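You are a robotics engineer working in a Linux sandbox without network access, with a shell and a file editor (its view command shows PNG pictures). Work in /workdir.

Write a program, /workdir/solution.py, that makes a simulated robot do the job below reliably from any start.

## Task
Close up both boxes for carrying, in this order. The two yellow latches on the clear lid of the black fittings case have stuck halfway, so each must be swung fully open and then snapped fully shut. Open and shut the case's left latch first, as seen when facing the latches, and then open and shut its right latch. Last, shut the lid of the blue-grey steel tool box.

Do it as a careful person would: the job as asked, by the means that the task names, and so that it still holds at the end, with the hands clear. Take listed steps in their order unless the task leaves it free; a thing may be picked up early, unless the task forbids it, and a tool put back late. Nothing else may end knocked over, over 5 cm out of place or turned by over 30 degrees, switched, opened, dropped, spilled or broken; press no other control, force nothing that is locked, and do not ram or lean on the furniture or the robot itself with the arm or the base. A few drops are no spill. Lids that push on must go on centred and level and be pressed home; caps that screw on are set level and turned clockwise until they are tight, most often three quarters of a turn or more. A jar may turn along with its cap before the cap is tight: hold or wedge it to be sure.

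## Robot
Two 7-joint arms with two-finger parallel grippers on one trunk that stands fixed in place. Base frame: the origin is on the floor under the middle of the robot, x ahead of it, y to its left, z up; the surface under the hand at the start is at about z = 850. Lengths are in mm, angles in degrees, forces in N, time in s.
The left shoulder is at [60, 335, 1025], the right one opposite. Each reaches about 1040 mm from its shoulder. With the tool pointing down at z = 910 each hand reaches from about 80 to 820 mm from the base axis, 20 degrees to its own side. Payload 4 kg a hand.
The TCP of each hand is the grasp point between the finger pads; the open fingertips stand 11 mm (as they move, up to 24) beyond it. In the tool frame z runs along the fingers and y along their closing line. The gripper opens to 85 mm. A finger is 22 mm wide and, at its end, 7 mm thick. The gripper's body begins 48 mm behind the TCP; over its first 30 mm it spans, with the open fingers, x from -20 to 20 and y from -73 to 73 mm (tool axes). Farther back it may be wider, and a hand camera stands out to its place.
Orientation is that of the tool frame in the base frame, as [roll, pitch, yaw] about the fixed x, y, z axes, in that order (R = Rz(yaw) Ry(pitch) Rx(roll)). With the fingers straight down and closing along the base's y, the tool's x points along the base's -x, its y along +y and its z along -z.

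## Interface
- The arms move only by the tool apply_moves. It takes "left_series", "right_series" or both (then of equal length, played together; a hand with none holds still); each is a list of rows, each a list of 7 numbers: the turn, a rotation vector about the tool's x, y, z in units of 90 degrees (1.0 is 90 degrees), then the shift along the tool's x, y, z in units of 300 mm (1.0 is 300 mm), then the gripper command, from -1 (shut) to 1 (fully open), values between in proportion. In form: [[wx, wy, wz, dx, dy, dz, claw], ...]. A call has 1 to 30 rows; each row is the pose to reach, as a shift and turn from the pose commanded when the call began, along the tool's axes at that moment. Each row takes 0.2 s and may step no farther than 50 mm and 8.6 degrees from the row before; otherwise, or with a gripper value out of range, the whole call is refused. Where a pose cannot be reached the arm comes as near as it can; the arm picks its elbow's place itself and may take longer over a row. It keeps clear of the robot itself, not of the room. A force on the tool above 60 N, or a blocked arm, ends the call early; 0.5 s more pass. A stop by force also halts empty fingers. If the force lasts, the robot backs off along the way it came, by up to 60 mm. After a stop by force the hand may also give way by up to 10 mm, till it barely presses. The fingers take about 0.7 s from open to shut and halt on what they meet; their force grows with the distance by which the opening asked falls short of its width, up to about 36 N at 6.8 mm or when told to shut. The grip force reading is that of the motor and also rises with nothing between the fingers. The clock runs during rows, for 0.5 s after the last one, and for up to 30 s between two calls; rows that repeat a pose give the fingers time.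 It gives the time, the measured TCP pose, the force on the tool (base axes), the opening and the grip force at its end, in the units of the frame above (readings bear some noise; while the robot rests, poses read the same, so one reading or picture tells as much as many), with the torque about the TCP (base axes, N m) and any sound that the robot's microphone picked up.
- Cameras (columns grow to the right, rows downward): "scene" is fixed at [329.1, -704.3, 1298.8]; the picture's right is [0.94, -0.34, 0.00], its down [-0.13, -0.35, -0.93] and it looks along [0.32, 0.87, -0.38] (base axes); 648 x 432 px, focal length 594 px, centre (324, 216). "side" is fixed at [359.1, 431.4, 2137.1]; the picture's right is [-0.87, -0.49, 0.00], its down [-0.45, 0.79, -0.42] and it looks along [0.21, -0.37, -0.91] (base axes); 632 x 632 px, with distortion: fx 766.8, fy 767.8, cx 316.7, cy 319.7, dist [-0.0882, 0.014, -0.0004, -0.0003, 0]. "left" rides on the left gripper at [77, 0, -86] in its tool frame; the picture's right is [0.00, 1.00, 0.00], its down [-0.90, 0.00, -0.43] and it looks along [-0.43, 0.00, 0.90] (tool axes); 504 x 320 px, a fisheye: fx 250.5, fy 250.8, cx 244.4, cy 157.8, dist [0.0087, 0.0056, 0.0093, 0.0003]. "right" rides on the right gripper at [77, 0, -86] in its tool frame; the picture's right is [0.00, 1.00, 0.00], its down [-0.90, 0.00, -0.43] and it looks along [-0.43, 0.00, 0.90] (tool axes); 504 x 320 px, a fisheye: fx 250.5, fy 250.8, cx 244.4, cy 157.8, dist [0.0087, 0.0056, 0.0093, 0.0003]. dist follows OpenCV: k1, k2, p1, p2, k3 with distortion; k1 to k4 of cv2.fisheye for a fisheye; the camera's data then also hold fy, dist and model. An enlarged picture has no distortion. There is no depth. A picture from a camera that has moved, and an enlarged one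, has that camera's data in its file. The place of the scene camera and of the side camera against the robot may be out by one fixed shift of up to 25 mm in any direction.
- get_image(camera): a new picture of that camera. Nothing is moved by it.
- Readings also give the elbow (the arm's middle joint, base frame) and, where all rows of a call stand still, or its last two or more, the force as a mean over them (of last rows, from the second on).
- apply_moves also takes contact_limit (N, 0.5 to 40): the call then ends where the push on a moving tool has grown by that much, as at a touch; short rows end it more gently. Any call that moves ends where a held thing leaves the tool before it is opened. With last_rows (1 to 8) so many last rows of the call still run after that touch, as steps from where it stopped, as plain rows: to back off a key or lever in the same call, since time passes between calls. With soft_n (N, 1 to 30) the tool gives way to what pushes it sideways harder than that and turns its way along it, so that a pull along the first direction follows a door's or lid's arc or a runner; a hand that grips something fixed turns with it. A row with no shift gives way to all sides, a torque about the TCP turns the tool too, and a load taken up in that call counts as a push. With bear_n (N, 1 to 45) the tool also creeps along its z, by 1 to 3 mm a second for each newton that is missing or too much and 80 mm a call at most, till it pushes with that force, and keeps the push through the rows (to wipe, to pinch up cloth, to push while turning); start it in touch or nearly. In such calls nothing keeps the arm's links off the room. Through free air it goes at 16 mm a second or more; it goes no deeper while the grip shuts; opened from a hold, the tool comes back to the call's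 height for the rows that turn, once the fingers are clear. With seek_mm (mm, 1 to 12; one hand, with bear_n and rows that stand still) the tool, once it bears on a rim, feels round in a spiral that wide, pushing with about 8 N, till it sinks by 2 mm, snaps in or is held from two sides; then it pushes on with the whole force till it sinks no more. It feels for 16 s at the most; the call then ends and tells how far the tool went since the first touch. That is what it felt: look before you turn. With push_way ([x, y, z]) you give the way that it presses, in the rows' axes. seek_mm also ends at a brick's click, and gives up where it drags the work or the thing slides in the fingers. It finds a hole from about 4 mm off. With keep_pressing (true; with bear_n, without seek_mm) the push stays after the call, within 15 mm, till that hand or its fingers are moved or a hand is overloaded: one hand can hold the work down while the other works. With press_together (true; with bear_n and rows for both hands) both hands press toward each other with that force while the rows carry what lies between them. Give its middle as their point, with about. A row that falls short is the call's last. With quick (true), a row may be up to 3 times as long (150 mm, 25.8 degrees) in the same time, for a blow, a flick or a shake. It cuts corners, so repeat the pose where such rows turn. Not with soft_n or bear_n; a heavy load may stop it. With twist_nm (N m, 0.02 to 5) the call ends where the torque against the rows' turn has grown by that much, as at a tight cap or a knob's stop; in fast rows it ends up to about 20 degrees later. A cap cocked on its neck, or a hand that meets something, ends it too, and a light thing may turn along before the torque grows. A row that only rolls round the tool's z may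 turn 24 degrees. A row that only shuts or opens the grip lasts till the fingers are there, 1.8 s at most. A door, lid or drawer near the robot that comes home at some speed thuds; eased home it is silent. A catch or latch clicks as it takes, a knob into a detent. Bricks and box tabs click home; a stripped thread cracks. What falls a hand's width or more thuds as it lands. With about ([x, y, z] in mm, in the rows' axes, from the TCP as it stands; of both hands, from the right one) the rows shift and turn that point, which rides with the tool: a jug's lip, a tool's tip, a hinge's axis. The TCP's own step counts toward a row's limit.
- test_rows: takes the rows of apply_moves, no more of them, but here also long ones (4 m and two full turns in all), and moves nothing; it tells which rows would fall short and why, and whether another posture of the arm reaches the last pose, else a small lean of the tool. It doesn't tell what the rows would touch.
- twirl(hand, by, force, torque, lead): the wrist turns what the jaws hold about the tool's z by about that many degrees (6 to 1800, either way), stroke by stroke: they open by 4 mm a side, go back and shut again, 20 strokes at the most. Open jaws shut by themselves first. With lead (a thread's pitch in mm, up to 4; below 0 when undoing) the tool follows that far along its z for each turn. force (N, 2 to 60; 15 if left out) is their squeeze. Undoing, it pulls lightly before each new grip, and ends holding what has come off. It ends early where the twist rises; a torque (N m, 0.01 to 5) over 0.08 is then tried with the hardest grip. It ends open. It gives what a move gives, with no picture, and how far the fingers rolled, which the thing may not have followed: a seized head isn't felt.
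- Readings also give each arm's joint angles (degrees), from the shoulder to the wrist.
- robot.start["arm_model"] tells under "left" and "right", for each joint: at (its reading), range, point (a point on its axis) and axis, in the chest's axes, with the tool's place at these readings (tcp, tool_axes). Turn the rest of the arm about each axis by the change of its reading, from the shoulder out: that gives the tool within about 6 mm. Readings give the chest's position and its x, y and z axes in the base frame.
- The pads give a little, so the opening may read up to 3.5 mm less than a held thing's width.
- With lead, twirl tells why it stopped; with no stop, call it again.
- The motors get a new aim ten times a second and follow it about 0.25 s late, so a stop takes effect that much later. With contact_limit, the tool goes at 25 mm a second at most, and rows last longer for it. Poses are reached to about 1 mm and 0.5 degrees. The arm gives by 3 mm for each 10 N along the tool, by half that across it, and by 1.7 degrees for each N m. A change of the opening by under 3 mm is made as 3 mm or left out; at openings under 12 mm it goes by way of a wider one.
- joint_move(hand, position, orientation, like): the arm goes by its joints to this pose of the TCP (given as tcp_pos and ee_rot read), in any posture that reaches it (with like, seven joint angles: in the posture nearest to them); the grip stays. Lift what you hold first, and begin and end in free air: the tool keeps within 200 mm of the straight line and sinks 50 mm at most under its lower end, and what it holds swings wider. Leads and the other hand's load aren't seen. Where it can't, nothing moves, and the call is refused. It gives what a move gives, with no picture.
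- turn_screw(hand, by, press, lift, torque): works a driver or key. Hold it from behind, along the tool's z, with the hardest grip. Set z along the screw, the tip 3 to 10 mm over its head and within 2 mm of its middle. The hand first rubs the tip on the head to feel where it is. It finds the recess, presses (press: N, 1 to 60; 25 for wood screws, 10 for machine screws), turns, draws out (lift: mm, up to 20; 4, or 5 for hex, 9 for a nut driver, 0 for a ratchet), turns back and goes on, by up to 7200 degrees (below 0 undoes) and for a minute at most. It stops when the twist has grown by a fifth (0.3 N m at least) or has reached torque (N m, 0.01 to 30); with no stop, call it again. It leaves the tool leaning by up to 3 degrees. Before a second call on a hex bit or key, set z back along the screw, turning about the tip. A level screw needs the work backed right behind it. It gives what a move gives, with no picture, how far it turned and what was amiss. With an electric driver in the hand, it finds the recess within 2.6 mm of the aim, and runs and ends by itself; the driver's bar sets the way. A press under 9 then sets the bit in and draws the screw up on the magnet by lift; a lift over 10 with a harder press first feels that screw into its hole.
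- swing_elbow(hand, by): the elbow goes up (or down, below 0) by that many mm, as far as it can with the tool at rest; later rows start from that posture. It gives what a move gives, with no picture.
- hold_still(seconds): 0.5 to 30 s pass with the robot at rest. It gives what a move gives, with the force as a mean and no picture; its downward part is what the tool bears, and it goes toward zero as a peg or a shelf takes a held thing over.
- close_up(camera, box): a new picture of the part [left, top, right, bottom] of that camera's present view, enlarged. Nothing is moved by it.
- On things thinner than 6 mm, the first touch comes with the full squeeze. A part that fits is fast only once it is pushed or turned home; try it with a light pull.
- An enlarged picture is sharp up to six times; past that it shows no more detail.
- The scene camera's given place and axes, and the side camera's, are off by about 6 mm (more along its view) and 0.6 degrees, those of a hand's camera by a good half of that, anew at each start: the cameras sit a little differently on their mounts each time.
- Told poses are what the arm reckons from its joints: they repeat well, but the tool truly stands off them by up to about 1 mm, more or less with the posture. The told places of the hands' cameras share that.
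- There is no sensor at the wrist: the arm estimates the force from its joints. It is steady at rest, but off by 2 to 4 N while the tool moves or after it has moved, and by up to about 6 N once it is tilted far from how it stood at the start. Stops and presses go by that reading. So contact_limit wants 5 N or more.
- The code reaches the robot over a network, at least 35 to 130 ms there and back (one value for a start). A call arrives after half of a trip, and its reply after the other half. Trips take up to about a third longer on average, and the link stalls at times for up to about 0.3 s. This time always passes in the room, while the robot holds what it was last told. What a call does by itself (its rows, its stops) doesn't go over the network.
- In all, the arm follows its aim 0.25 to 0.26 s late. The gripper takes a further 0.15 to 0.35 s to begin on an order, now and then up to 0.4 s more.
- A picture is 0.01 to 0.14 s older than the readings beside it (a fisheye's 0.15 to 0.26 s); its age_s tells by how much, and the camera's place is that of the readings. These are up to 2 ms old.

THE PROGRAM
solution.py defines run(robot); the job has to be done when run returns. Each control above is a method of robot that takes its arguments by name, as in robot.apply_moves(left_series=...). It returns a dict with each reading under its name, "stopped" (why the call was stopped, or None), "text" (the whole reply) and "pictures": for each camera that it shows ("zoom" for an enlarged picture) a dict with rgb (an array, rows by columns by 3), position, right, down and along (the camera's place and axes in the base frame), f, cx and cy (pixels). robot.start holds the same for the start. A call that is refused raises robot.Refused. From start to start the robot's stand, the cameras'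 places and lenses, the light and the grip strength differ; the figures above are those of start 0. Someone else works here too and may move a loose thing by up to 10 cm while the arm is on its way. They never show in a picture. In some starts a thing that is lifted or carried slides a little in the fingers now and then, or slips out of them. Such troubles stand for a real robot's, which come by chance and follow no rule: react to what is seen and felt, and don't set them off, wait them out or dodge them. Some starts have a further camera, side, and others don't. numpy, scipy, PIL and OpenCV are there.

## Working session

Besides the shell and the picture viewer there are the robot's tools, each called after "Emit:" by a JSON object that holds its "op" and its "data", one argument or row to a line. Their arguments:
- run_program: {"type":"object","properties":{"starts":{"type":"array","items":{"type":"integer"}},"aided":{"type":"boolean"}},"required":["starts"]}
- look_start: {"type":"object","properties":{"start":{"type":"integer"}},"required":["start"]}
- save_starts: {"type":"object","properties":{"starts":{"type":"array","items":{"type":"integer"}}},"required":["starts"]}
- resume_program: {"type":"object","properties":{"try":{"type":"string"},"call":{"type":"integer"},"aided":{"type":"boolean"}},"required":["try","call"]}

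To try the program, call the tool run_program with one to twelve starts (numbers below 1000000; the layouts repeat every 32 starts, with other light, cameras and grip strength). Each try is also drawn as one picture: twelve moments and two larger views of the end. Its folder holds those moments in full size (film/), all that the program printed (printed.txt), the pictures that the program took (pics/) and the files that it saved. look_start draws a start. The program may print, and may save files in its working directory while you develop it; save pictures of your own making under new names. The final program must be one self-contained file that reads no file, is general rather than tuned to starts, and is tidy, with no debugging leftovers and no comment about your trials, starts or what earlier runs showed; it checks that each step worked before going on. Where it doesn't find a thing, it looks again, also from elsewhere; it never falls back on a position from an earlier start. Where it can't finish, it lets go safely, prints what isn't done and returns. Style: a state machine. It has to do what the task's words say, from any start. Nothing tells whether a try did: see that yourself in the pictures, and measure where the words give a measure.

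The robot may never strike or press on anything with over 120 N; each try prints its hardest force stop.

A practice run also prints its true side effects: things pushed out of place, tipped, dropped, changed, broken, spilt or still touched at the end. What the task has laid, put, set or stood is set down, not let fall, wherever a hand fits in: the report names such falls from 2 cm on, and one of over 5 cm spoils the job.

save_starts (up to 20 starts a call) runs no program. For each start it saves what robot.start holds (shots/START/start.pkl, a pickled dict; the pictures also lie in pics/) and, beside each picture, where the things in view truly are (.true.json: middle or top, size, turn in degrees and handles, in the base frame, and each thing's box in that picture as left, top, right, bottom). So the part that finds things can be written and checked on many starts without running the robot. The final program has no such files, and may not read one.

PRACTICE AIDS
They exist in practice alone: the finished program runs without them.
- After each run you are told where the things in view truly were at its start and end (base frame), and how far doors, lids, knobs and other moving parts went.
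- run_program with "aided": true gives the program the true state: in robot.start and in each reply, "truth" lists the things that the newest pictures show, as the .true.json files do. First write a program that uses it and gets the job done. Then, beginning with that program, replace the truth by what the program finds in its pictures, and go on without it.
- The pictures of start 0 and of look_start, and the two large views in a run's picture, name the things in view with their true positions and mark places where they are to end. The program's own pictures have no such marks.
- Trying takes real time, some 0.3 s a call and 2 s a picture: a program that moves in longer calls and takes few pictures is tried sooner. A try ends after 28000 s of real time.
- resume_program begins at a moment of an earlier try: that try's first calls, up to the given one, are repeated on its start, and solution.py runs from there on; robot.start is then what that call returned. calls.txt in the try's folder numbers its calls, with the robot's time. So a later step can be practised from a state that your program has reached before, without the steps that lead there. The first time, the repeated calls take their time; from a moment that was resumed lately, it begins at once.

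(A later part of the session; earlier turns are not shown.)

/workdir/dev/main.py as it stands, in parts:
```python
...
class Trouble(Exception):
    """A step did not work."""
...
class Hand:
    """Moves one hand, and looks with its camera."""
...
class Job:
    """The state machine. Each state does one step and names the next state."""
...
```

Emit:
{"op": "run_program", "data": {
  "starts": [1106,2207,3308,4409,5510,6611,7712,8813]
}}

```text
start 1106: the program ran to its end; ended at 398 s after 171 calls; force stops 0; side effects: none; picture: runs/025_start1106/film.png
truly, at the start (base frame, mm): left case latch middle [588.0, -96.0, 919.0], turned to 40.0 degrees (shut 0.0, open 80.0); right case latch middle [586.0, -399.0, 919.0], turned to 40.0 degrees (shut 0.0, open 80.0); tool box lid middle [724.0, 260.0, 1018.0], turned to 105.0 degrees (shut 0.0, open 105.0); cardboard strip middle [574.0, -142.0, 851.0], turned -77.0 degrees; 22x15x22 mm reducing tee middle [639.0, -118.0, 893.0], turned -128.0 degrees; 22x18 mm reducing cross middle [657.0, -359.0, 891.0], turned -126.0 degrees; 22x15x22 mm reducing tee middle [667.0, -185.0, 884.0], turned -69.0 degrees; 18x22x22 mm reducing tee middle [669.0, -298.0, 865.0], turned -103.0 degrees; 22x18 mm reducing cross middle [653.0, -369.0, 868.0], turned -52.0 degrees; 15x18x22 mm reducing tee middle [647.0, -141.0, 866.0], turned 96.0 degrees; 22 mm equal tee middle [647.0, -87.0, 871.0], turned -88.0 degrees; 15x22x15 mm reducing tee middle [671.0, -194.0, 864.0], turned -93.0 degrees; 22 mm equal cross middle [653.0, -438.0, 889.0], turned -73.0 degrees; 22x15x18 mm reducing tee middle [681.0, -112.0, 878.0], turned -90.0 degrees; 22 mm straight coupling middle [714.0, -320.0, 885.0],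 turned -90.0 degrees; 22x15 mm reducing elbow middle [725.0, -241.0, 885.0], turned 1.0 degrees
truly, at the end (base frame, mm): left case latch middle [594.0, -97.0, 913.0], turned to -0.0 degrees (shut 0.0, open 80.0); right case latch middle [593.0, -398.0, 913.0], turned to -0.0 degrees (shut 0.0, open 80.0); tool box lid middle [728.0, 127.0, 918.0], turned to -0.0 degrees (shut 0.0, open 105.0); pipe stub middle [565.0, 540.0, 913.0], turned -135.0 degrees; crimp button middle [706.0, 410.0, 926.0], slid to -0.0 (shut 0.0, open 3.0); pipe stub middle [565.0, 580.0, 913.0], turned -120.0 degrees; stop end middle [566.0, 409.0, 873.0], turned -50.0 degrees; stop end middle [563.0, 371.0, 873.0], turned -10.0 degrees; stop end middle [563.0, 447.0, 873.0], turned -90.0 degrees; 22x18 mm reducing cross middle [657.0, -359.0, 890.0], turned -125.0 degrees; 22 mm equal cross middle [653.0, -438.0, 889.0], turned -74.0 degrees; stop end middle [566.0, 333.0, 873.0], turned 30.0 degrees; stop end tray middle [565.0, 390.0, 858.0], turned -88.0 degrees; pipe stub middle [565.0, 620.0, 913.0], turned -105.0 degrees; right crimper jaw middle [760.0, 442.0, 938.0], slid to 0.0 (shut 0.0, open 15.0); 22x18 mm reducing cross middle [653.0, -369.0, 867.0], turned -52.0 degrees
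truly, parts that move: left case latch turns from 0 (shut) to 80 (open) degrees: 40 at the start, -0 to 80 on the way, -0 at the end; right case latch turns from 0 (shut) to 80 (open) degrees: 40 at the start, -0 to 80 on the way, -0 at the end; tool box lid turns from 0 (shut) to 105 (open) degrees: 105 at the start, -0 to 105 on the way, -0 at the end; crimp button slides from 0 (shut) to 3 (open) mm: -0 at the start, -0 to -0 on the way, -0 at the end; crimper power switch turns from 0 (shut) to 60 (open) degrees: 0 at the start, 0 to 0 on the way, 0 at the end; left crimper jaw slides from 0 (shut) to 15 (open) mm: 0 at the start, 0 to 0 on the way, 0 at the end; case lid turns from 0 (shut) to 186 (open) degrees: -0 at the start, -0 to -0 on the way, -0 at the end; right crimper jaw slides from 0 (shut) to 15 (open) mm: 0 at the start, 0 to 0 on the way, 0 at the end
Both latches were swung open and snapped shut, and the tool box's lid is shut.

start 2207: the program ran to its end; ended at 386 s after 174 calls; force stops 1, the hardest at 60 N; side effects: none; picture: runs/025_start2207/film.png
truly, at the start (base frame, mm): left case latch middle [588.0, -46.0, 919.0], turned to 40.0 degrees (shut 0.0, open 80.0); right case latch middle [586.0, -350.0, 919.0], turned to 40.0 degrees (shut 0.0, open 80.0); tool box lid middle [724.0, 310.0, 1018.0], turned to 105.0 degrees (shut 0.0, open 105.0); cardboard strip middle [574.0, -92.0, 851.0], turned -77.0 degrees; 22x18 mm reducing cross middle [657.0, -309.0, 891.0], turned -126.0 degrees; 22x15x22 mm reducing tee middle [667.0, -136.0, 884.0], turned -69.0 degrees; 18x22x22 mm reducing tee middle [669.0, -248.0, 865.0], turned -103.0 degrees; 22x18 mm reducing cross middle [653.0, -319.0, 868.0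], turned -52.0 degrees; 22x15x22 mm reducing tee middle [639.0, -68.0, 893.0], turned -128.0 degrees; 22 mm equal cross middle [653.0, -389.0, 889.0], turned -73.0 degrees; 15x18x22 mm reducing tee middle [647.0, -91.0, 866.0], turned 96.0 degrees; 15x22x15 mm reducing tee middle [671.0, -144.0, 864.0], turned -93.0 degrees; 22 mm straight coupling middle [714.0, -270.0, 885.0], turned -90.0 degrees; 22x18 mm reducing cross middle [659.0, -390.0, 865.0], turned -43.0 degrees; 22 mm equal tee middle [647.0, -37.0, 871.0], turned -88.0 degrees; 22x15 mm reducing elbow middle [725.0, -191.0, 885.0], turned 1.0 degrees
truly, at the end (base frame, mm): left case latch middle [594.0, -47.0, 913.0], turned to -0.0 degrees (shut 0.0, open 80.0); right case latch middle [593.0, -348.0, 913.0], turned to -0.0 degrees (shut 0.0, open 80.0); tool box lid middle [728.0, 176.0, 918.0], turned to -0.0 degrees (shut 0.0, open 105.0); stop end middle [563.0, 421.0, 873.0], turned -10.0 degrees; crimp button middle [706.0, 460.0, 926.0], slid to -0.0 (shut 0.0, open 3.0); stop end middle [566.0, 383.0, 873.0], turned 30.0 degrees; 22 mm equal cross middle [653.0, -388.0, 889.0], turned -74.0 degrees; pipe stub middle [565.0, 590.0, 913.0], turned -135.0 degrees; stop end middle [566.0, 459.0, 873.0], turned -50.0 degrees; stop end middle [563.0, 497.0, 873.0], turned -90.0 degrees; 22x18 mm reducing cross middle [657.0, -309.0, 890.0], turned -125.0 degrees; stop end tray middle [565.0, 440.0, 858.0], turned -88.0 degrees; pipe stub middle [565.0, 630.0, 913.0], turned -120.0 degrees; 22x18 mm reducing cross middle [659.0, -390.0, 865.0], turned -43.0 degrees; right crimper jaw middle [760.0, 492.0, 938.0], slid to 0.0 (shut 0.0, open 15.0); 22x18 mm reducing cross middle [653.0, -318.0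, 867.0], turned -52.0 degrees
truly, parts that move: left case latch turns from 0 (shut) to 80 (open) degrees: 40 at the start, -0 to 80 on the way, -0 at the end; right case latch turns from 0 (shut) to 80 (open) degrees: 40 at the start, -0 to 80 on the way, -0 at the end; tool box lid turns from 0 (shut) to 105 (open) degrees: 105 at the start, -0 to 105 on the way, -0 at the end; crimp button slides from 0 (shut) to 3 (open) mm: -0 at the start, -0 to -0 on the way, -0 at the end; crimper power switch turns from 0 (shut) to 60 (open) degrees: 0 at the start, 0 to 0 on the way, 0 at the end; case lid turns from 0 (shut) to 186 (open) degrees: -0 at the start, -0 to -0 on the way, -0 at the end; right crimper jaw slides from 0 (shut) to 15 (open) mm: 0 at the start, 0 to 0 on the way, 0 at the end; left crimper jaw slides from 0 (shut) to 15 (open) mm: 0 at the start, 0 to 0 on the way, 0 at the end
Both latches were swung open and snapped shut, and the tool box's lid is shut.

start 3308: the program ran to its end; ended at 396 s after 178 calls; force stops 0; side effects: none; picture: runs/025_start3308/film.png
truly, at the start (base frame, mm): left case latch middle [538.0, -46.0, 919.0], turned to 40.0 degrees (shut 0.0, open 80.0); right case latch middle [536.0, -350.0, 919.0], turned to 40.0 degrees (shut 0.0, open 80.0); tool box lid middle [674.0, 310.0, 1018.0], turned to 105.0 degrees (shut 0.0, open 105.0); 22x18 mm reducing cross middle [607.0, -309.0, 891.0], turned -126.0 degrees; 22x15x22 mm reducing tee middle [589.0, -68.0, 893.0], turned -128.0 degrees; 22x18x22 mm reducing tee middle [608.0, 0.0, 889.0], turned -169.0 degrees; 22 mm equal cross middle [603.0, -389.0, 889.0], turned -73.0 degrees; 22x18 mm reducing cross middle [603.0, -319.0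, 868.0], turned -52.0 degrees; 22 mm equal tee middle [597.0, -37.0, 871.0], turned -88.0 degrees; cardboard strip middle [524.0, -92.0, 851.0], turned -77.0 degrees; 18x22x22 mm reducing tee middle [619.0, -248.0, 865.0], turned -103.0 degrees; 22x18 mm reducing cross middle [609.0, -390.0, 865.0], turned -43.0 degrees; 22x15x22 mm reducing tee middle [617.0, -136.0, 884.0], turned -69.0 degrees; 22x15x18 mm reducing tee middle [631.0, -62.0, 878.0], turned -90.0 degrees; 22 mm straight coupling middle [664.0, -270.0, 885.0], turned -90.0 degrees; marker pen middle [630.0, 109.0, 863.0], turned 2.0 degrees
truly, at the end (base frame, mm): left case latch middle [545.0, -47.0, 913.0], turned to -0.0 degrees (shut 0.0, open 80.0); right case latch middle [543.0, -348.0, 913.0], turned to -0.0 degrees (shut 0.0, open 80.0); tool box lid middle [678.0, 176.0, 918.0], turned to -0.0 degrees (shut 0.0, open 105.0); crimp button middle [656.0, 460.0, 926.0], slid to -0.0 (shut 0.0, open 3.0); 22 mm equal cross middle [603.0, -388.0, 889.0], turned -74.0 degrees; stop end middle [516.0, 383.0, 873.0], turned 30.0 degrees; stop end middle [513.0, 421.0, 873.0], turned -10.0 degrees; 22x18 mm reducing cross middle [607.0, -309.0, 890.0], turned -125.0 degrees; pipe stub middle [515.0, 590.0, 913.0], turned -135.0 degrees; stop end middle [516.0, 459.0, 873.0], turned -50.0 degrees; right crimper jaw middle [710.0, 492.0, 938.0], slid to 0.0 (shut 0.0, open 15.0); stop end middle [513.0, 497.0, 873.0], turned -90.0 degrees; stop end tray middle [515.0, 440.0, 858.0], turned -88.0 degrees; 22x18 mm reducing cross middle [609.0, -390.0, 865.0], turned -43.0 degrees; 22x18 mm reducing cross middle [603.0, -318.0, 867.0], turned -52.0 degrees; pipe stub middle [515.0, 630.0, 913.0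], turned -120.0 degrees
truly, parts that move: left case latch turns from 0 (shut) to 80 (open) degrees: 40 at the start, -0 to 80 on the way, -0 at the end; right case latch turns from 0 (shut) to 80 (open) degrees: 40 at the start, -0 to 80 on the way, -0 at the end; tool box lid turns from 0 (shut) to 105 (open) degrees: 105 at the start, -0 to 105 on the way, -0 at the end; crimp button slides from 0 (shut) to 3 (open) mm: -0 at the start, -0 to -0 on the way, -0 at the end; right crimper jaw slides from 0 (shut) to 15 (open) mm: 0 at the start, 0 to 0 on the way, 0 at the end; crimper power switch turns from 0 (shut) to 60 (open) degrees: 0 at the start, 0 to 0 on the way, 0 at the end; left crimper jaw slides from 0 (shut) to 15 (open) mm: 0 at the start, 0 to 0 on the way, 0 at the end; case lid turns from 0 (shut) to 186 (open) degrees: -0 at the start, -0 to -0 on the way, -0 at the end
Both latches were swung open and snapped shut, and the tool box's lid is shut.

start 4409: the program ran to its end; ended at 386 s after 180 calls; force stops 0; side effects: none; picture: runs/025_start4409/film.png
truly, at the start (base frame, mm): left case latch middle [588.0, -96.0, 919.0], turned to 40.0 degrees (shut 0.0, open 80.0); right case latch middle [586.0, -400.0, 919.0], turned to 40.0 degrees (shut 0.0, open 80.0); tool box lid middle [724.0, 260.0, 1018.0], turned to 105.0 degrees (shut 0.0, open 105.0); cardboard strip middle [574.0, -142.0, 851.0], turned -77.0 degrees; 22x18 mm reducing cross middle [657.0, -359.0, 891.0], turned -126.0 degrees; 22x15x22 mm reducing tee middle [639.0, -118.0, 893.0], turned -128.0 degrees; 22x15x22 mm reducing tee middle [667.0, -186.0, 884.0], turned -69.0 degrees; 18x22x22 mm reducing tee middle [669.0, -298.0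, 865.0], turned -103.0 degrees; 22x18 mm reducing cross middle [653.0, -369.0, 868.0], turned -52.0 degrees; 22 mm equal cross middle [653.0, -439.0, 889.0], turned -73.0 degrees
truly, at the end (base frame, mm): left case latch middle [594.0, -98.0, 913.0], turned to -0.0 degrees (shut 0.0, open 80.0); right case latch middle [593.0, -400.0, 913.0], turned to -0.0 degrees (shut 0.0, open 80.0); tool box lid middle [728.0, 126.0, 918.0], turned to -0.0 degrees (shut 0.0, open 105.0); pipe stub middle [565.0, 540.0, 913.0], turned -135.0 degrees; crimp button middle [706.0, 410.0, 926.0], slid to -0.0 (shut 0.0, open 3.0); pipe stub middle [565.0, 580.0, 913.0], turned -120.0 degrees; stop end middle [566.0, 409.0, 873.0], turned -50.0 degrees; stop end middle [563.0, 371.0, 873.0], turned -10.0 degrees; stop end middle [563.0, 447.0, 873.0], turned -90.0 degrees; 22 mm equal cross middle [653.0, -439.0, 889.0], turned -74.0 degrees; 22x18 mm reducing cross middle [657.0, -360.0, 890.0], turned -125.0 degrees; stop end middle [566.0, 333.0, 873.0], turned 30.0 degrees; stop end tray middle [565.0, 390.0, 858.0], turned -88.0 degrees; pipe stub middle [565.0, 620.0, 913.0], turned -105.0 degrees; right crimper jaw middle [760.0, 442.0, 938.0], slid to 0.0 (shut 0.0, open 15.0); 22x18 mm reducing cross middle [654.0, -369.0, 867.0], turned -52.0 degrees
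truly, parts that move: left case latch turns from 0 (shut) to 80 (open) degrees: 40 at the start, -0 to 80 on the way, -0 at the end; right case latch turns from 0 (shut) to 80 (open) degrees: 40 at the start, -0 to 80 on the way, -0 at the end; tool box lid turns from 0 (shut) to 105 (open) degrees: 105 at the start, -0 to 105 on the way, -0 at the end; crimp button slides from 0 (shut) to 3 (open) mm: -0 at the start, -0 to -0 on the way, -0 at the end; right crimper jaw slides from 0 (shut) to 15 (open) mm: 0 at the start, 0 to 0 on the way, 0 at the end; crimper power switch turns from 0 (shut) to 60 (open) degrees: 0 at the start, 0 to 0 on the way, 0 at the end; left crimper jaw slides from 0 (shut) to 15 (open) mm: 0 at the start, 0 to 0 on the way, 0 at the end; case lid turns from 0 (shut) to 186 (open) degrees: -0 at the start, -0 to -0 on the way, -0 at the end
Both latches were swung open and snapped shut, and the tool box's lid is shut.

start 5510: the program ran to its end; ended at 373 s after 165 calls; force stops 0; side effects: none; picture: runs/025_start5510/film.png
truly, at the start (base frame, mm): left case latch middle [638.0, -46.0, 919.0], turned to 40.0 degrees (shut 0.0, open 80.0); right case latch middle [636.0, -349.0, 919.0], turned to 40.0 degrees (shut 0.0, open 80.0); tool box lid middle [774.0, 310.0, 1018.0], turned to 105.0 degrees (shut 0.0, open 105.0); 22x18x22 mm reducing tee middle [708.0, 0.0, 889.0], turned -169.0 degrees; 22x15x22 mm reducing tee middle [689.0, -68.0, 893.0], turned -128.0 degrees; 22 mm equal tee middle [697.0, -37.0, 871.0], turned -88.0 degrees; cardboard strip middle [624.0, -92.0, 851.0], turned -77.0 degrees; pliers middle [736.0, 157.0, 862.0], turned 2.0 degrees; marker pen middle [730.0, 110.0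, 863.0], turned 2.0 degrees; 22x15x18 mm reducing tee middle [731.0, -62.0, 878.0], turned -90.0 degrees; stop end middle [616.0, 383.0, 873.0], turned 30.0 degrees; 15x18x22 mm reducing tee middle [697.0, -91.0, 866.0], turned 96.0 degrees; 18 mm equal elbow middle [781.0, 10.0, 881.0], turned -1.0 degrees; steel tool box middle [780.0, 180.0, 883.0], turned -88.0 degrees; 22x15x22 mm reducing tee middle [717.0, -135.0, 884.0], turned -69.0 degrees; stop end middle [613.0, 421.0, 873.0], turned -10.0 degrees
truly, at the end (base frame, mm): left case latch middle [644.0, -46.0, 913.0], turned to -0.0 degrees (shut 0.0, open 80.0); right case latch middle [642.0, -348.0, 913.0], turned to -0.0 degrees (shut 0.0, open 80.0); tool box lid middle [778.0, 177.0, 918.0], turned to -0.0 degrees (shut 0.0, open 105.0); stop end middle [613.0, 421.0, 873.0], turned -10.0 degrees; stop end middle [616.0, 383.0, 873.0], turned 30.0 degrees; pipe stub middle [615.0, 590.0, 913.0], turned -135.0 degrees; stop end middle [616.0, 459.0, 873.0], turned -50.0 degrees; stop end middle [613.0, 497.0, 873.0], turned -90.0 degrees; stop end tray middle [615.0, 440.0, 858.0], turned -88.0 degrees; 22 mm equal cross middle [703.0, -388.0, 889.0], turned -74.0 degrees; crimp button middle [756.0, 460.0, 926.0], slid to -0.0 (shut 0.0, open 3.0); 22x18 mm reducing cross middle [707.0, -308.0, 890.0], turned -125.0 degrees; pipe stub middle [615.0, 630.0, 913.0], turned -120.0 degrees; 22x18 mm reducing cross middle [709.0, -389.0, 865.0], turned -43.0 degrees; 22x18 mm reducing cross middle [703.0, -318.0, 867.0], turned -52.0 degrees; pipe stub middle [615.0, 670.0, 913.0], turned -105.0 degrees
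truly, parts that move: left case latch turns from 0 (shut) to 80 (open) degrees: 40 at the start, -0 to 80 on the way, -0 at the end; right case latch turns from 0 (shut) to 80 (open) degrees: 40 at the start, -0 to 80 on the way, -0 at the end; tool box lid turns from 0 (shut) to 105 (open) degrees: 105 at the start, -0 to 105 on the way, -0 at the end; crimp button slides from 0 (shut) to 3 (open) mm: -0 at the start, -0 to -0 on the way, -0 at the end; case lid turns from 0 (shut) to 186 (open) degrees: -0 at the start, -0 to -0 on the way, -0 at the end; right crimper jaw slides from 0 (shut) to 15 (open) mm: 0 at the start, 0 to 0 on the way, 0 at the end; left crimper jaw slides from 0 (shut) to 15 (open) mm: 0 at the start, 0 to 0 on the way, 0 at the end; crimper power switch turns from 0 (shut) to 60 (open) degrees: 0 at the start, 0 to 0 on the way, 0 at the end
Both latches were swung open and snapped shut, and the tool box's lid is shut.

start 6611: the program ran to its end; ended at 383 s after 170 calls; force stops 0; side effects: none; picture: runs/025_start6611/film.png
truly, at the start (base frame, mm): left case latch middle [588.0, -46.0, 919.0], turned to 40.0 degrees (shut 0.0, open 80.0); right case latch middle [586.0, -350.0, 919.0], turned to 40.0 degrees (shut 0.0, open 80.0); tool box lid middle [724.0, 310.0, 1018.0], turned to 105.0 degrees (shut 0.0, open 105.0); 22x18x22 mm reducing tee middle [658.0, 0.0, 889.0], turned -169.0 degrees; 18 mm straight coupling middle [639.0, 12.0, 863.0], turned -161.0 degrees; pliers middle [686.0, 157.0, 862.0], turned 2.0 degrees; marker pen middle [680.0, 109.0, 863.0], turned 2.0 degrees; 22x15x22 mm reducing tee middle [639.0, -68.0, 893.0], turned -128.0 degrees; 22 mm equal tee middle [647.0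, -37.0, 871.0], turned -88.0 degrees; cardboard strip middle [574.0, -92.0, 851.0], turned -77.0 degrees; stop end middle [566.0, 383.0, 873.0], turned 30.0 degrees; 22x15x18 mm reducing tee middle [681.0, -62.0, 878.0], turned -90.0 degrees; steel tool box middle [730.0, 179.0, 883.0], turned -88.0 degrees; 18 mm equal elbow middle [731.0, 10.0, 881.0], turned -1.0 degrees; 15x18x22 mm reducing tee middle [647.0, -91.0, 866.0], turned 96.0 degrees; adjustable spanner middle [710.0, 234.0, 862.0], turned 1.0 degrees
truly, at the end (base frame, mm): left case latch middle [595.0, -47.0, 913.0], turned to -0.0 degrees (shut 0.0, open 80.0); right case latch middle [593.0, -348.0, 913.0], turned to -0.0 degrees (shut 0.0, open 80.0); tool box lid middle [728.0, 177.0, 918.0], turned to -0.0 degrees (shut 0.0, open 105.0); stop end middle [563.0, 421.0, 873.0], turned -10.0 degrees; crimp button middle [706.0, 460.0, 926.0], slid to -0.0 (shut 0.0, open 3.0); stop end middle [566.0, 383.0, 873.0], turned 30.0 degrees; 22 mm equal cross middle [654.0, -388.0, 889.0], turned -74.0 degrees; pipe stub middle [565.0, 590.0, 913.0], turned -135.0 degrees; stop end middle [566.0, 459.0, 873.0], turned -50.0 degrees; stop end middle [563.0, 497.0, 873.0], turned -90.0 degrees; 22x18 mm reducing cross middle [658.0, -309.0, 890.0], turned -125.0 degrees; stop end tray middle [565.0, 440.0, 858.0], turned -88.0 degrees; pipe stub middle [565.0, 630.0, 913.0], turned -120.0 degrees; 22x18 mm reducing cross middle [659.0, -390.0, 865.0], turned -43.0 degrees; right crimper jaw middle [760.0, 492.0, 938.0], slid to 0.0 (shut 0.0, open 15.0); 22x18 mm reducing cross middle [654.0, -318.0, 867.0], turned -52.0 degrees
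truly, parts that move: left case latch turns from 0 (shut) to 80 (open) degrees: 40 at the start, -0 to 80 on the way, -0 at the end; right case latch turns from 0 (shut) to 80 (open) degrees: 40 at the start, -0 to 80 on the way, -0 at the end; tool box lid turns from 0 (shut) to 105 (open) degrees: 105 at the start, -0 to 105 on the way, -0 at the end; crimp button slides from 0 (shut) to 3 (open) mm: -0 at the start, -0 to -0 on the way, -0 at the end; right crimper jaw slides from 0 (shut) to 15 (open) mm: 0 at the start, 0 to 0 on the way, 0 at the end; crimper power switch turns from 0 (shut) to 60 (open) degrees: 0 at the start, 0 to 0 on the way, 0 at the end; left crimper jaw slides from 0 (shut) to 15 (open) mm: 0 at the start, 0 to 0 on the way, 0 at the end; case lid turns from 0 (shut) to 186 (open) degrees: -0 at the start, -0 to -0 on the way, -0 at the end
Both latches were swung open and snapped shut, and the tool box's lid is shut.

start 7712: the program ran to its end; ended at 369 s after 167 calls; force stops 1, the hardest at 60 N; side effects: none; picture: runs/025_start7712/film.png
truly, at the start (base frame, mm): left case latch middle [638.0, 4.0, 919.0], turned to 40.0 degrees (shut 0.0, open 80.0); right case latch middle [636.0, -300.0, 919.0], turned to 40.0 degrees (shut 0.0, open 80.0); tool box lid middle [774.0, 360.0, 1018.0], turned to 105.0 degrees (shut 0.0, open 105.0); cardboard strip middle [624.0, -42.0, 851.0], turned -77.0 degrees
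truly, at the end (base frame, mm): left case latch middle [643.0, 2.0, 913.0], turned to -0.0 degrees (shut 0.0, open 80.0); right case latch middle [643.0, -299.0, 913.0], turned to -0.0 degrees (shut 0.0, open 80.0); tool box lid middle [778.0, 226.0, 918.0], turned to -0.0 degrees (shut 0.0, open 105.0); stop end middle [616.0, 433.0, 873.0], turned 30.0 degrees; stop end middle [613.0, 471.0, 873.0], turned -10.0 degrees; stop end middle [616.0, 509.0, 873.0], turned -50.0 degrees; 22 mm equal cross middle [703.0, -339.0, 889.0], turned -74.0 degrees; stop end tray middle [615.0, 490.0, 858.0], turned -88.0 degrees; stop end middle [613.0, 547.0, 873.0], turned -90.0 degrees; crimp button middle [756.0, 510.0, 926.0], slid to -0.0 (shut 0.0, open 3.0); pipe stub middle [615.0, 640.0, 913.0], turned -135.0 degrees; 22x18 mm reducing cross middle [707.0, -259.0, 890.0], turned -125.0 degrees; 22x18 mm reducing cross middle [709.0, -341.0, 865.0], turned -43.0 degrees; 22x18 mm reducing cross middle [704.0, -269.0, 867.0], turned -52.0 degrees; pipe stub middle [615.0, 680.0, 913.0], turned -120.0 degrees
truly, parts that move: left case latch turns from 0 (shut) to 80 (open) degrees: 40 at the start, -0 to 80 on the way, -0 at the end; right case latch turns from 0 (shut) to 80 (open) degrees: 40 at the start, -0 to 80 on the way, -0 at the end; tool box lid turns from 0 (shut) to 105 (open) degrees: 105 at the start, -0 to 105 on the way, -0 at the end; crimp button slides from 0 (shut) to 3 (open) mm: -0 at the start, -0 to -0 on the way, -0 at the end; case lid turns from 0 (shut) to 186 (open) degrees: -0 at the start, -0 to -0 on the way, -0 at the end; right crimper jaw slides from 0 (shut) to 15 (open) mm: 0 at the start, 0 to 0 on the way, 0 at the end; crimper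 power switch turns from 0 (shut) to 60 (open) degrees: 0 at the start, 0 to 0 on the way, 0 at the end; left crimper jaw slides from 0 (shut) to 15 (open) mm: 0 at the start, 0 to 0 on the way, 0 at the end
Both latches were swung open and snapped shut, and the tool box's lid is shut.

start 8813: the program ran to its end; ended at 402 s after 186 calls; force stops 0; side effects: none; picture: runs/025_start8813/film.png
truly, at the start (base frame, mm): left case latch middle [588.0, -96.0, 919.0], turned to 40.0 degrees (shut 0.0, open 80.0); right case latch middle [586.0, -400.0, 919.0], turned to 40.0 degrees (shut 0.0, open 80.0); tool box lid middle [724.0, 260.0, 1018.0], turned to 105.0 degrees (shut 0.0, open 105.0); 22x18x22 mm reducing tee middle [658.0, -50.0, 889.0], turned -169.0 degrees; 22x15x22 mm reducing tee middle [639.0, -118.0, 893.0], turned -128.0 degrees; 22 mm equal tee middle [647.0, -87.0, 871.0], turned -88.0 degrees; cardboard strip middle [574.0, -142.0, 851.0], turned -77.0 degrees; pliers middle [686.0, 107.0, 862.0], turned 2.0 degrees; marker pen middle [680.0, 59.0, 863.0], turned 2.0 degrees; stop end middle [566.0, 333.0, 873.0], turned 30.0 degrees
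truly, at the end (base frame, mm): left case latch middle [594.0, -96.0, 913.0], turned to -0.0 degrees (shut 0.0, open 80.0); right case latch middle [591.0, -397.0, 913.0], turned to -0.0 degrees (shut 0.0, open 80.0); tool box lid middle [728.0, 127.0, 918.0], turned to -0.0 degrees (shut 0.0, open 105.0); pipe stub middle [565.0, 540.0, 913.0], turned -135.0 degrees; crimp button middle [706.0, 410.0, 926.0], slid to -0.0 (shut 0.0, open 3.0); pipe stub middle [565.0, 580.0, 913.0], turned -120.0 degrees; stop end middle [566.0, 409.0, 873.0], turned -50.0 degrees; stop end middle [563.0, 371.0, 873.0], turned -10.0 degrees; stop end middle [563.0, 447.0, 873.0], turned -90.0 degrees; 22 mm equal cross middle [652.0, -438.0, 889.0], turned -74.0 degrees; 22x18 mm reducing cross middle [656.0, -358.0, 890.0], turned -125.0 degrees; stop end middle [566.0, 333.0, 873.0], turned 30.0 degrees; stop end tray middle [565.0, 390.0, 858.0], turned -88.0 degrees; pipe stub middle [565.0, 620.0, 913.0], turned -105.0 degrees; right crimper jaw middle [760.0, 442.0, 938.0], slid to 0.0 (shut 0.0, open 15.0); 22x18 mm reducing cross middle [652.0, -368.0, 867.0], turned -52.0 degrees
truly, parts that move: left case latch turns from 0 (shut) to 80 (open) degrees: 40 at the start, -0 to 80 on the way, -0 at the end; right case latch turns from 0 (shut) to 80 (open) degrees: 40 at the start, -0 to 80 on the way, -0 at the end; tool box lid turns from 0 (shut) to 105 (open) degrees: 105 at the start, -0 to 105 on the way, -0 at the end; crimp button slides from 0 (shut) to 3 (open) mm: -0 at the start, -0 to -0 on the way, -0 at the end; crimper power switch turns from 0 (shut) to 60 (open) degrees: 0 at the start, 0 to 0 on the way, 0 at the end; case lid turns from 0 (shut) to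 186 (open) degrees: -0 at the start, -0 to -0 on the way, -0 at the end; right crimper jaw slides from 0 (shut) to 15 (open) mm: 0 at the start, 0 to 0 on the way, 0 at the end; left crimper jaw slides from 0 (shut) to 15 (open) mm: 0 at the start, 0 to 0 on the way, 0 at the end
Both latches were swung open and snapped shut, and the tool box's lid is shut.
```

```bash
cd /workdir; cp solution.py dev/final_v2.py; for s in 2207 7712; do echo == $s; awk '{d=$2-p; p=$2; printf "%s:%.1f%s ", $1, d, ($4=="apply_moves"?"":"("substr($4,1,1)")")} END{print ""}' runs/025_start$s/calls.txt | fold -w 220; done; head -3 runs/025_start2207/calls.txt
```

```text
== 2207
1:1.3 2:6.0 3:1.6 4:1.7(j) 5:10.1(j) 6:2.2(j) 7:1.4 8:0.1(g) 9:4.6 10:1.9 11:0.1(c) 12:2.1 13:0.1(c) 14:1.8 15:0.1(c) 16:2.0 17:0.1(c) 18:11.4 19:1.8(j) 20:2.7(j) 21:2.5(j) 22:2.4 23:3.6 24:1.0 25:1.0 26:0.1(c) 27:2.3 28
:1.0 29:1.0 30:2.2 31:4.0 32:4.0 33:1.1 34:3.0 35:0.1(c) 36:2.8 37:0.1(c) 38:2.4 39:0.1(c) 40:2.4 41:0.1(c) 42:9.7 43:2.0 44:1.0 45:4.9 46:2.2 47:0.8 48:0.8 49:0.8 50:0.8 51:0.8 52:0.1(c) 53:5.0 54:0.8 55:0.8 56:0.8 57:0
.9 58:0.8 59:0.9 60:0.8 61:1.9 62:2.0 63:2.6 64:4.6 65:2.0 66:0.1(c) 67:2.8 68:0.1(c) 69:2.4 70:0.1(c) 71:2.5 72:0.1(c) 73:11.3 74:4.0 75:1.8 76:0.1(c) 77:2.1 78:0.2(c) 79:2.0 80:0.1(c) 81:2.5 82:0.1(c) 83:6.4 84:3.7 85:
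0.1(c) 86:2.3 87:1.0 88:2.6 89:4.0 90:3.2 91:1.2 92:2.9 93:0.1(c) 94:2.2 95:0.1(c) 96:2.0 97:0.1(c) 98:2.5 99:0.1(c) 100:10.4 101:2.0 102:1.0 103:5.7 104:2.2 105:0.8 106:0.8 107:0.8 108:0.8 109:0.1(c) 110:5.2 111:0.8 112
:0.8 113:0.8 114:0.8 115:0.8 116:0.9 117:0.8 118:1.0 119:1.6 120:2.2 121:1.8 122:4.7 123:1.9 124:0.1(c) 125:2.5 126:0.1(c) 127:2.0 128:0.1(c) 129:2.5 130:0.1(c) 131:11.5 132:3.2(j) 133:3.3(j) 134:6.9(j) 135:1.9(j) 136:1.
4 137:2.6 138:0.1(g) 139:6.0 140:2.4 141:0.1(c) 142:2.3 143:0.1(c) 144:2.3 145:0.1(c) 146:5.2(j) 147:2.1(j) 148:2.6(j) 149:2.7(j) 150:3.0(j) 151:2.7(j) 152:2.0(j) 153:1.5(j) 154:1.7 155:8.0 156:1.0 157:0.1(g) 158:5.9 159
:1.0 160:2.4 161:8.2 162:6.8 163:2.0 164:2.6 165:1.4 166:1.8 167:4.3 168:2.3 169:0.1(c) 170:2.1 171:0.1(c) 172:2.9 173:0.1(c) 174:3.9 
== 7712
1:6.0 2:1.2(j) 3:10.6(j) 4:2.2(j) 5:1.4 6:0.1(g) 7:5.2 8:3.0 9:1.5(j) 10:4.2(j) 11:1.7(j) 12:2.2 13:0.1(c) 14:2.3 15:0.2(c) 16:2.4 17:0.1(c) 18:2.4 19:0.1(c) 20:8.0 21:3.8 22:1.0 23:0.1(c) 24:2.0 25:1.0 26:2.4 27:4.0 28:
2.2 29:1.2 30:2.7 31:0.2(c) 32:2.3 33:0.1(c) 34:2.4 35:0.1(c) 36:2.4 37:0.1(c) 38:9.4 39:2.0 40:1.0 41:4.6 42:2.2 43:0.8 44:0.8 45:0.8 46:0.8 47:0.8 48:0.1(c) 49:4.8 50:0.9 51:0.8 52:0.8 53:0.8 54:0.8 55:0.8 56:0.8 57:1.
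9 58:2.2 59:1.9 60:3.6 61:1.9 62:0.1(c) 63:2.3 64:0.1(c) 65:2.4 66:0.1(c) 67:2.5 68:0.1(c) 69:12.5 70:5.1 71:3.3 72:0.1(c) 73:2.3 74:0.1(c) 75:2.4 76:0.1(c) 77:2.6 78:0.1(c) 79:7.5 80:3.7 81:1.0 82:0.1(c) 83:2.2 84:1.0 8
5:2.2 86:4.0 87:3.2 88:1.3 89:3.2 90:0.0(c) 91:2.8 92:0.1(c) 93:2.4 94:0.1(c) 95:2.5 96:0.1(c) 97:11.3 98:2.0 99:1.0 100:1.0 101:5.4 102:2.2 103:0.8 104:0.8 105:0.9 106:0.8 107:0.1(c) 108:5.0 109:0.8 110:0.8 111:0.8 112:
0.8 113:0.8 114:0.8 115:0.8 116:1.1 117:1.6 118:2.2 119:1.9 120:4.5 121:1.6 122:0.1(c) 123:2.3 124:0.1(c) 125:2.4 126:0.1(c) 127:2.5 128:0.1(c) 129:11.3 130:3.5 131:2.5 132:0.1(g) 133:7.1 134:2.3 135:0.1(c) 136:2.2 137:0
.1(c) 138:2.6 139:0.1(c) 140:5.4(j) 141:2.1(j) 142:3.8(j) 143:3.9(j) 144:1.9(j) 145:1.7(j) 146:1.7 147:8.0 148:1.0 149:1.0 150:0.1(g) 151:5.9 152:1.0 153:2.4 154:8.2 155:6.6 156:2.0 157:2.6 158:1.4 159:1.8 160:3.4 161:2.
4 162:0.1(c) 163:2.3 164:0.1(c) 165:2.8 166:0.1(c) 167:4.6 
1 1.3 s apply_moves
2 7.3 s apply_moves
3 8.9 s apply_moves
```

```bash
cd /workdir; cat > dev/inject.py <<'EOF'

# ======== fault injection (practice only) ========
_F=Counter()
_ck=Job.check_latch
def _c(self):
    k=(self.part,self.to_do[0][1]); _F[k]+=1
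    if _F[k]==1 and k in (('left','shut'),('right','open'),('right','shut')): raise Trouble('INJECTED at check %s %s'%k)
    return _ck(self)
Job.check_latch=_c
_g=Hand.grip
def _gr(self,o):
    _g(self,o)
    if o==0.0 and self.width>2:
        k='grip',self.width>20; _F[k]+=1
        if _F[k]==1: raise Trouble('INJECTED with grip %.0f'%self.width)
Hand.grip=_gr
EOF
cat dev/main.py dev/hook.py dev/inject.py > solution.py
```

```text
(no output)
```

Emit:
{"op": "run_program", "data": {
  "starts": [7712,2207],
  "aided": true
}}

```text
start 7712: the program ran to its end; ended at 663 s after 303 calls; force stops 0; side effects: none; picture: runs/026_start7712/film.png
truly, at the start (base frame, mm): left case latch middle [638.0, 4.0, 919.0], turned to 40.0 degrees (shut 0.0, open 80.0); right case latch middle [636.0, -300.0, 919.0], turned to 40.0 degrees (shut 0.0, open 80.0); tool box lid middle [774.0, 360.0, 1018.0], turned to 105.0 degrees (shut 0.0, open 105.0); cardboard strip middle [624.0, -42.0, 851.0], turned -77.0 degrees
truly, at the end (base frame, mm): left case latch middle [644.0, 2.0, 913.0], turned to -0.0 degrees (shut 0.0, open 80.0); right case latch middle [643.0, -299.0, 913.0], turned to -0.0 degrees (shut 0.0, open 80.0); tool box lid middle [778.0, 226.0, 918.0], turned to -0.0 degrees (shut 0.0, open 105.0); stop end middle [616.0, 433.0, 873.0], turned 30.0 degrees; stop end middle [613.0, 471.0, 873.0], turned -10.0 degrees; stop end middle [616.0, 509.0, 873.0], turned -50.0 degrees; 22 mm equal cross middle [703.0, -339.0, 889.0], turned -74.0 degrees; stop end tray middle [615.0, 490.0, 858.0], turned -88.0 degrees; stop end middle [613.0, 547.0, 873.0], turned -90.0 degrees; crimp button middle [756.0, 510.0, 926.0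], slid to -0.0 (shut 0.0, open 3.0); pipe stub middle [615.0, 640.0, 913.0], turned -135.0 degrees; 22x18 mm reducing cross middle [707.0, -259.0, 890.0], turned -125.0 degrees; 22x18 mm reducing cross middle [709.0, -341.0, 865.0], turned -43.0 degrees; 22x18 mm reducing cross middle [704.0, -269.0, 867.0], turned -52.0 degrees; pipe stub middle [615.0, 680.0, 913.0], turned -120.0 degrees
truly, parts that move: left case latch turns from 0 (shut) to 80 (open) degrees: 40 at the start, -0 to 80 on the way, -0 at the end; right case latch turns from 0 (shut) to 80 (open) degrees: 40 at the start, -0 to 80 on the way, -0 at the end; tool box lid turns from 0 (shut) to 105 (open) degrees: 105 at the start, -0 to 105 on the way, -0 at the end; crimp button slides from 0 (shut) to 3 (open) mm: -0 at the start, -0 to -0 on the way, -0 at the end; case lid turns from 0 (shut) to 186 (open) degrees: -0 at the start, -0 to -0 on the way, -0 at the end; right crimper jaw slides from 0 (shut) to 15 (open) mm: 0 at the start, 0 to 0 on the way, 0 at the end; crimper power switch turns from 0 (shut) to 60 (open) degrees: 0 at the start, 0 to 0 on the way, 0 at the end; left crimper jaw slides from 0 (shut) to 15 (open) mm: 0 at the start, 0 to 0 on the way, 0 at the end
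tch right t 296.6
     posture right [ 565.9 -308.4 1200. ] [162. -19. 139. 115.  67.  36. -87.] [ -8.  -9.  -2. 116. -47.  16.  55.]
measure_latch right t 340.3
   fit_latch right 4 [ 648.4 -297.6  925.6] hd 10.2 ang 79.5 ERR [1.4 0.4 0.6] true 80.0 mount [ 0.3  2.1 -3.5] rough off [ 0.5  0.4 -1.4] cpu 7
shut_latch right t 352.5
shut latch: INJECTED at check right shut
clear_hands right t 385.9
find_case right t 388.2
go_to_latch right t 391.5
measure_latch right t 396.8
   fit_latch right 4 [ 648.2 -297.5  925.5] hd 10.3 ang 79.7 ERR [1.2 0.5 0.5] true 79.9 mount [ 0.2  2.  -3.6] rough off [ 3.1 -3.3 -0.5] cpu 6
shut_latch right t 408.0
   [apply_moves 443.5]  | click
measure_latch right t 453.7
   fit_latch right 4 [ 648.4 -297.8  924.9] hd 10.3 ang 0.1 ERR [ 0.4  0.2 -0.1] true -0.0 mount [ 0.3  2.1 -3.7] rough off [-0.2  0.3  0.6] cpu 7
find_box lid t 464.7
     posture right [ 500. -400. 1240.] [114.  31. 124. 114. -28.  24. -12.] [ 26.  -9.  43.  90. -17.  63.  37.]
measure_box lid t 487.8
   fit_tool_box left 3 [777.2 331.1 912.8] hd 1.7 ang 104.8 ERR [ 0.2  0.1 -4.2] true 105.0 mount [-2.1 -0.7  6. ] rough off [-1.1 -2.1  3.3] cpu 2
lower_lid lid t 501.9
     posture left [ 679.9  431.3 1200. ] [ -76.   63. -108.   79.   32.   59.   36.] [-43.  34.  -7.  87. -89.  78.  36.]
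   fit_tool_box left 4 [776.4 331.2 916.6] hd 1.5 ang 105.0 ERR [-0.6  0.2 -0.4] true 105.0 mount [-3.5 -2.3  3.3] rough off [ 0.8 -0.1 -3.8] cpu 2
lower lid: INJECTED with grip 8
clear_hands lid t 543.0
find_box lid t 544.8
     posture left [ 480.  290. 1200.] [-46.  37. -11.  93. -96.  83.  58.] [-60. -24. -41. 106. -35.  51.  28.]
measure_box lid t 558.5
     posture left [ 590.9  184.4 1202.7] [-108.  -18.  -91.   83.  -30.   53.   17.] [ 21.  14. -26.  87.  62.  71. -89.]
   fit_tool_box left 3 [776.5 331.4 916.4] hd 1.5 ang 104.9 ERR [-0.5  0.4 -0.6] true 105.0 mount [-3.6 -2.3  3.2] rough off [ 1.7 -2.7 -2.9] cpu 1
lower_lid lid t 584.4
     posture left [ 680.5  432.3 1200. ] [-79.  55. -97.  80.  17.  54.  46.] [-43.  34.  -7.  86. -89.  79.  35.]
   fit_tool_box left 4 [776.6 331.6 916.7] hd 1.5 ang 104.9 ERR [-0.4  0.6 -0.3] true 105.0 mount [-3.7 -2.4  3.2] rough off [-0.  -0.2 -0.3] cpu 3
   [apply_moves 638.4]  | thud
measure_box lid t 645.1
   fit_tool_box left 3 [776.2 329.9 918.6] hd 1.7 ang -0.5 ERR [-0.8 -1.1  1.6] true -0.0 mount [-3.8 -2.5  3.3] rough off [ 0.3  1.7 -2. ] cpu 2
Both latches were swung open and snapped shut, and the tool box's lid is shut.

start 2207: the program ran to its end; ended at 604 s after 276 calls; force stops 0; side effects: none; picture: runs/026_start2207/film.png
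truly, at the start (base frame, mm): left case latch middle [588.0, -46.0, 919.0], turned to 40.0 degrees (shut 0.0, open 80.0); right case latch middle [586.0, -350.0, 919.0], turned to 40.0 degrees (shut 0.0, open 80.0); tool box lid middle [724.0, 310.0, 1018.0], turned to 105.0 degrees (shut 0.0, open 105.0); cardboard strip middle [574.0, -92.0, 851.0], turned -77.0 degrees; 22x18 mm reducing cross middle [657.0, -309.0, 891.0], turned -126.0 degrees; 22x15x22 mm reducing tee middle [667.0, -136.0, 884.0], turned -69.0 degrees; 18x22x22 mm reducing tee middle [669.0, -248.0, 865.0], turned -103.0 degrees; 22x18 mm reducing cross middle [653.0, -319.0, 868.0], turned -52.0 degrees; 22x15x22 mm reducing tee middle [639.0, -68.0, 893.0], turned -128.0 degrees; 22 mm equal cross middle [653.0, -389.0, 889.0], turned -73.0 degrees; 15x18x22 mm reducing tee middle [647.0, -91.0, 866.0], turned 96.0 degrees; 15x22x15 mm reducing tee middle [671.0, -144.0, 864.0], turned -93.0 degrees; 22 mm straight coupling middle [714.0, -270.0, 885.0], turned -90.0 degrees; 22x18 mm reducing cross middle [659.0, -390.0, 865.0], turned -43.0 degrees; 22 mm equal tee middle [647.0, -37.0, 871.0], turned -88.0 degrees; 22x15 mm reducing elbow middle [725.0, -191.0, 885.0], turned 1.0 degrees
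truly, at the end (base frame, mm): left case latch middle [595.0, -47.0, 913.0], turned to -0.0 degrees (shut 0.0, open 80.0); right case latch middle [593.0, -348.0, 913.0], turned to -0.0 degrees (shut 0.0, open 80.0); tool box lid middle [728.0, 176.0, 918.0], turned to -0.0 degrees (shut 0.0, open 105.0); stop end middle [563.0, 421.0, 873.0], turned -10.0 degrees; stop end middle [566.0, 383.0, 873.0], turned 30.0 degrees; crimp button middle [706.0, 460.0, 926.0], slid to -0.0 (shut 0.0, open 3.0); pipe stub middle [565.0, 590.0, 913.0], turned -135.0 degrees; stop end middle [566.0, 459.0, 873.0], turned -50.0 degrees; 22 mm equal cross middle [654.0, -388.0, 889.0], turned -74.0 degrees; stop end middle [563.0, 497.0, 873.0], turned -90.0 degrees; stop end tray middle [565.0, 440.0, 858.0], turned -88.0 degrees; 22x18 mm reducing cross middle [658.0, -309.0, 890.0], turned -125.0 degrees; pipe stub middle [565.0, 630.0, 913.0], turned -120.0 degrees; 22x18 mm reducing cross middle [660.0, -390.0, 865.0], turned -43.0 degrees; right crimper jaw middle [760.0, 492.0, 938.0], slid to 0.0 (shut 0.0, open 15.0); 22x18 mm reducing cross middle [654.0, -318.0, 867.0], turned -52.0 degrees
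truly, parts that move: left case latch turns from 0 (shut) to 80 (open) degrees: 40 at the start, -0 to 80 on the way, -0 at the end; right case latch turns from 0 (shut) to 80 (open) degrees: 40 at the start, -0 to 80 on the way, -0 at the end; tool box lid turns from 0 (shut) to 105 (open) degrees: 105 at the start, -0 to 105 on the way, -0 at the end; crimp button slides from 0 (shut) to 3 (open) mm: -0 at the start, -0 to -0 on the way, -0 at the end; crimper power switch turns from 0 (shut) to 60 (open) degrees: 0 at the start, 0 to 0 on the way, 0 at the end; case lid turns from 0 (shut) to 186 (open) degrees: -0 at the start, -0 to -0 on the way, -0 at the end; right crimper jaw slides from 0 (shut) to 15 (open) mm: 0 at the start, 0 to 0 on the way, 0 at the end; left crimper jaw slides from 0 (shut) to 15 (open) mm: 0 at the start, 0 to 0 on the way, 0 at the end
unt [ 5.3  3.1 -1. ] rough off [-1.2  0.9  0. ] cpu 4
open_latch right t 255.8
open latch: INJECTED at check right open
clear_hands right t 268.6
find_case right t 270.5
go_to_latch right t 272.7
measure_latch right t 277.7
   fit_latch right 4 [ 598.6 -347.1  925.1] hd 9.8 ang 38.9 ERR [ 0.6 -0.1  0.1] true 39.4 mount [ 5.2  3.1 -1. ] rough off [-0.7 -0.1 -0.1] cpu 3
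open_latch right t 286.4
measure_latch right t 309.1
   fit_latch right 4 [ 599.4 -347.3  926. ] hd 9.9 ang 79.5 ERR [ 1.4 -0.3  1. ] true 79.9 mount [ 5.3  3.  -1.1] rough off [-0.8  0.1 -0.9] cpu 7
shut_latch right t 319.0
shut latch: INJECTED at check right shut
clear_hands right t 351.7
find_case right t 354.0
go_to_latch right t 357.4
measure_latch right t 362.8
   fit_latch right 4 [ 599.  -347.3  925.7] hd 9.9 ang 79.7 ERR [ 1.  -0.3  0.7] true 79.8 mount [ 5.3  2.9 -1.1] rough off [-0.1 -3.7 -0.7] cpu 9
shut_latch right t 372.4
   [apply_moves 409.1]  | click
measure_latch right t 419.7
   fit_latch right 4 [ 599.  -347.2  924.6] hd 9.9 ang 0.4 ERR [ 1.  -0.2 -0.4] true -0.0 mount [ 5.3  3.1 -1.2] rough off [ 0.  -0.1  1.1] cpu 8
find_box lid t 429.2
     posture right [ 500. -400. 1240.] [151.  23. 148. 123.  34.  19. -64.] [ 26.  -9.  43.  90. -17.  63.  37.]
measure_box lid t 459.3
   fit_tool_box left 3 [726.  282.3 918.1] hd 1.6 ang 104.9 ERR [-1.   1.3  1.1] true 105.0 mount [-1.6 -1.9  3.4] rough off [-2.3  1.8  0.3] cpu 2
lower_lid lid t 472.2
     posture left [ 629.9  383.3 1200. ] [ -80.   57. -124.  102.   56.   55.   -9.] [-43.  26.  -7. 101. -92.  78.  42.]
   fit_tool_box left 4 [726.  282.  917.1] hd 1.6 ang 105.0 ERR [-1.   1.   0.1] true 105.0 mount [-1.8 -1.7  4.4] rough off [0.1 0.2 1.1] cpu 2
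lower lid: INJECTED with grip 8
clear_hands lid t 515.6
find_box lid t 517.2
measure_box lid t 521.0
   fit_tool_box left 3 [725.5 282.1 916.6] hd 1.6 ang 105.1 ERR [-1.5  1.1 -0.4] true 105.0 mount [-2.  -1.7  4.4] rough off [ 1.6 -1.5 -0.3] cpu 2
lower_lid lid t 533.7
     posture left [ 628.8  383.3 1200. ] [-103.   18.  -91.  101.  -33.   44.   67.] [-43.  26.  -7. 101. -92.  78.  42.]
   fit_tool_box left 4 [725.5 282.1 916.3] hd 1.6 ang 105.1 ERR [-1.5  1.1 -0.7] true 105.0 mount [-2.2 -1.6  4.5] rough off [0.  0.  0.3] cpu 3
measure_box lid t 585.9
   fit_tool_box left 3 [726.2 280.9 918.5] hd 1.8 ang 0.0 ERR [-0.8 -0.1  1.5] true -0.0 mount [-2.2 -1.9  4.7] rough off [-0.7  1.2 -2.1] cpu 2
Both latches were swung open and snapped shut, and the tool box's lid is shut.
```

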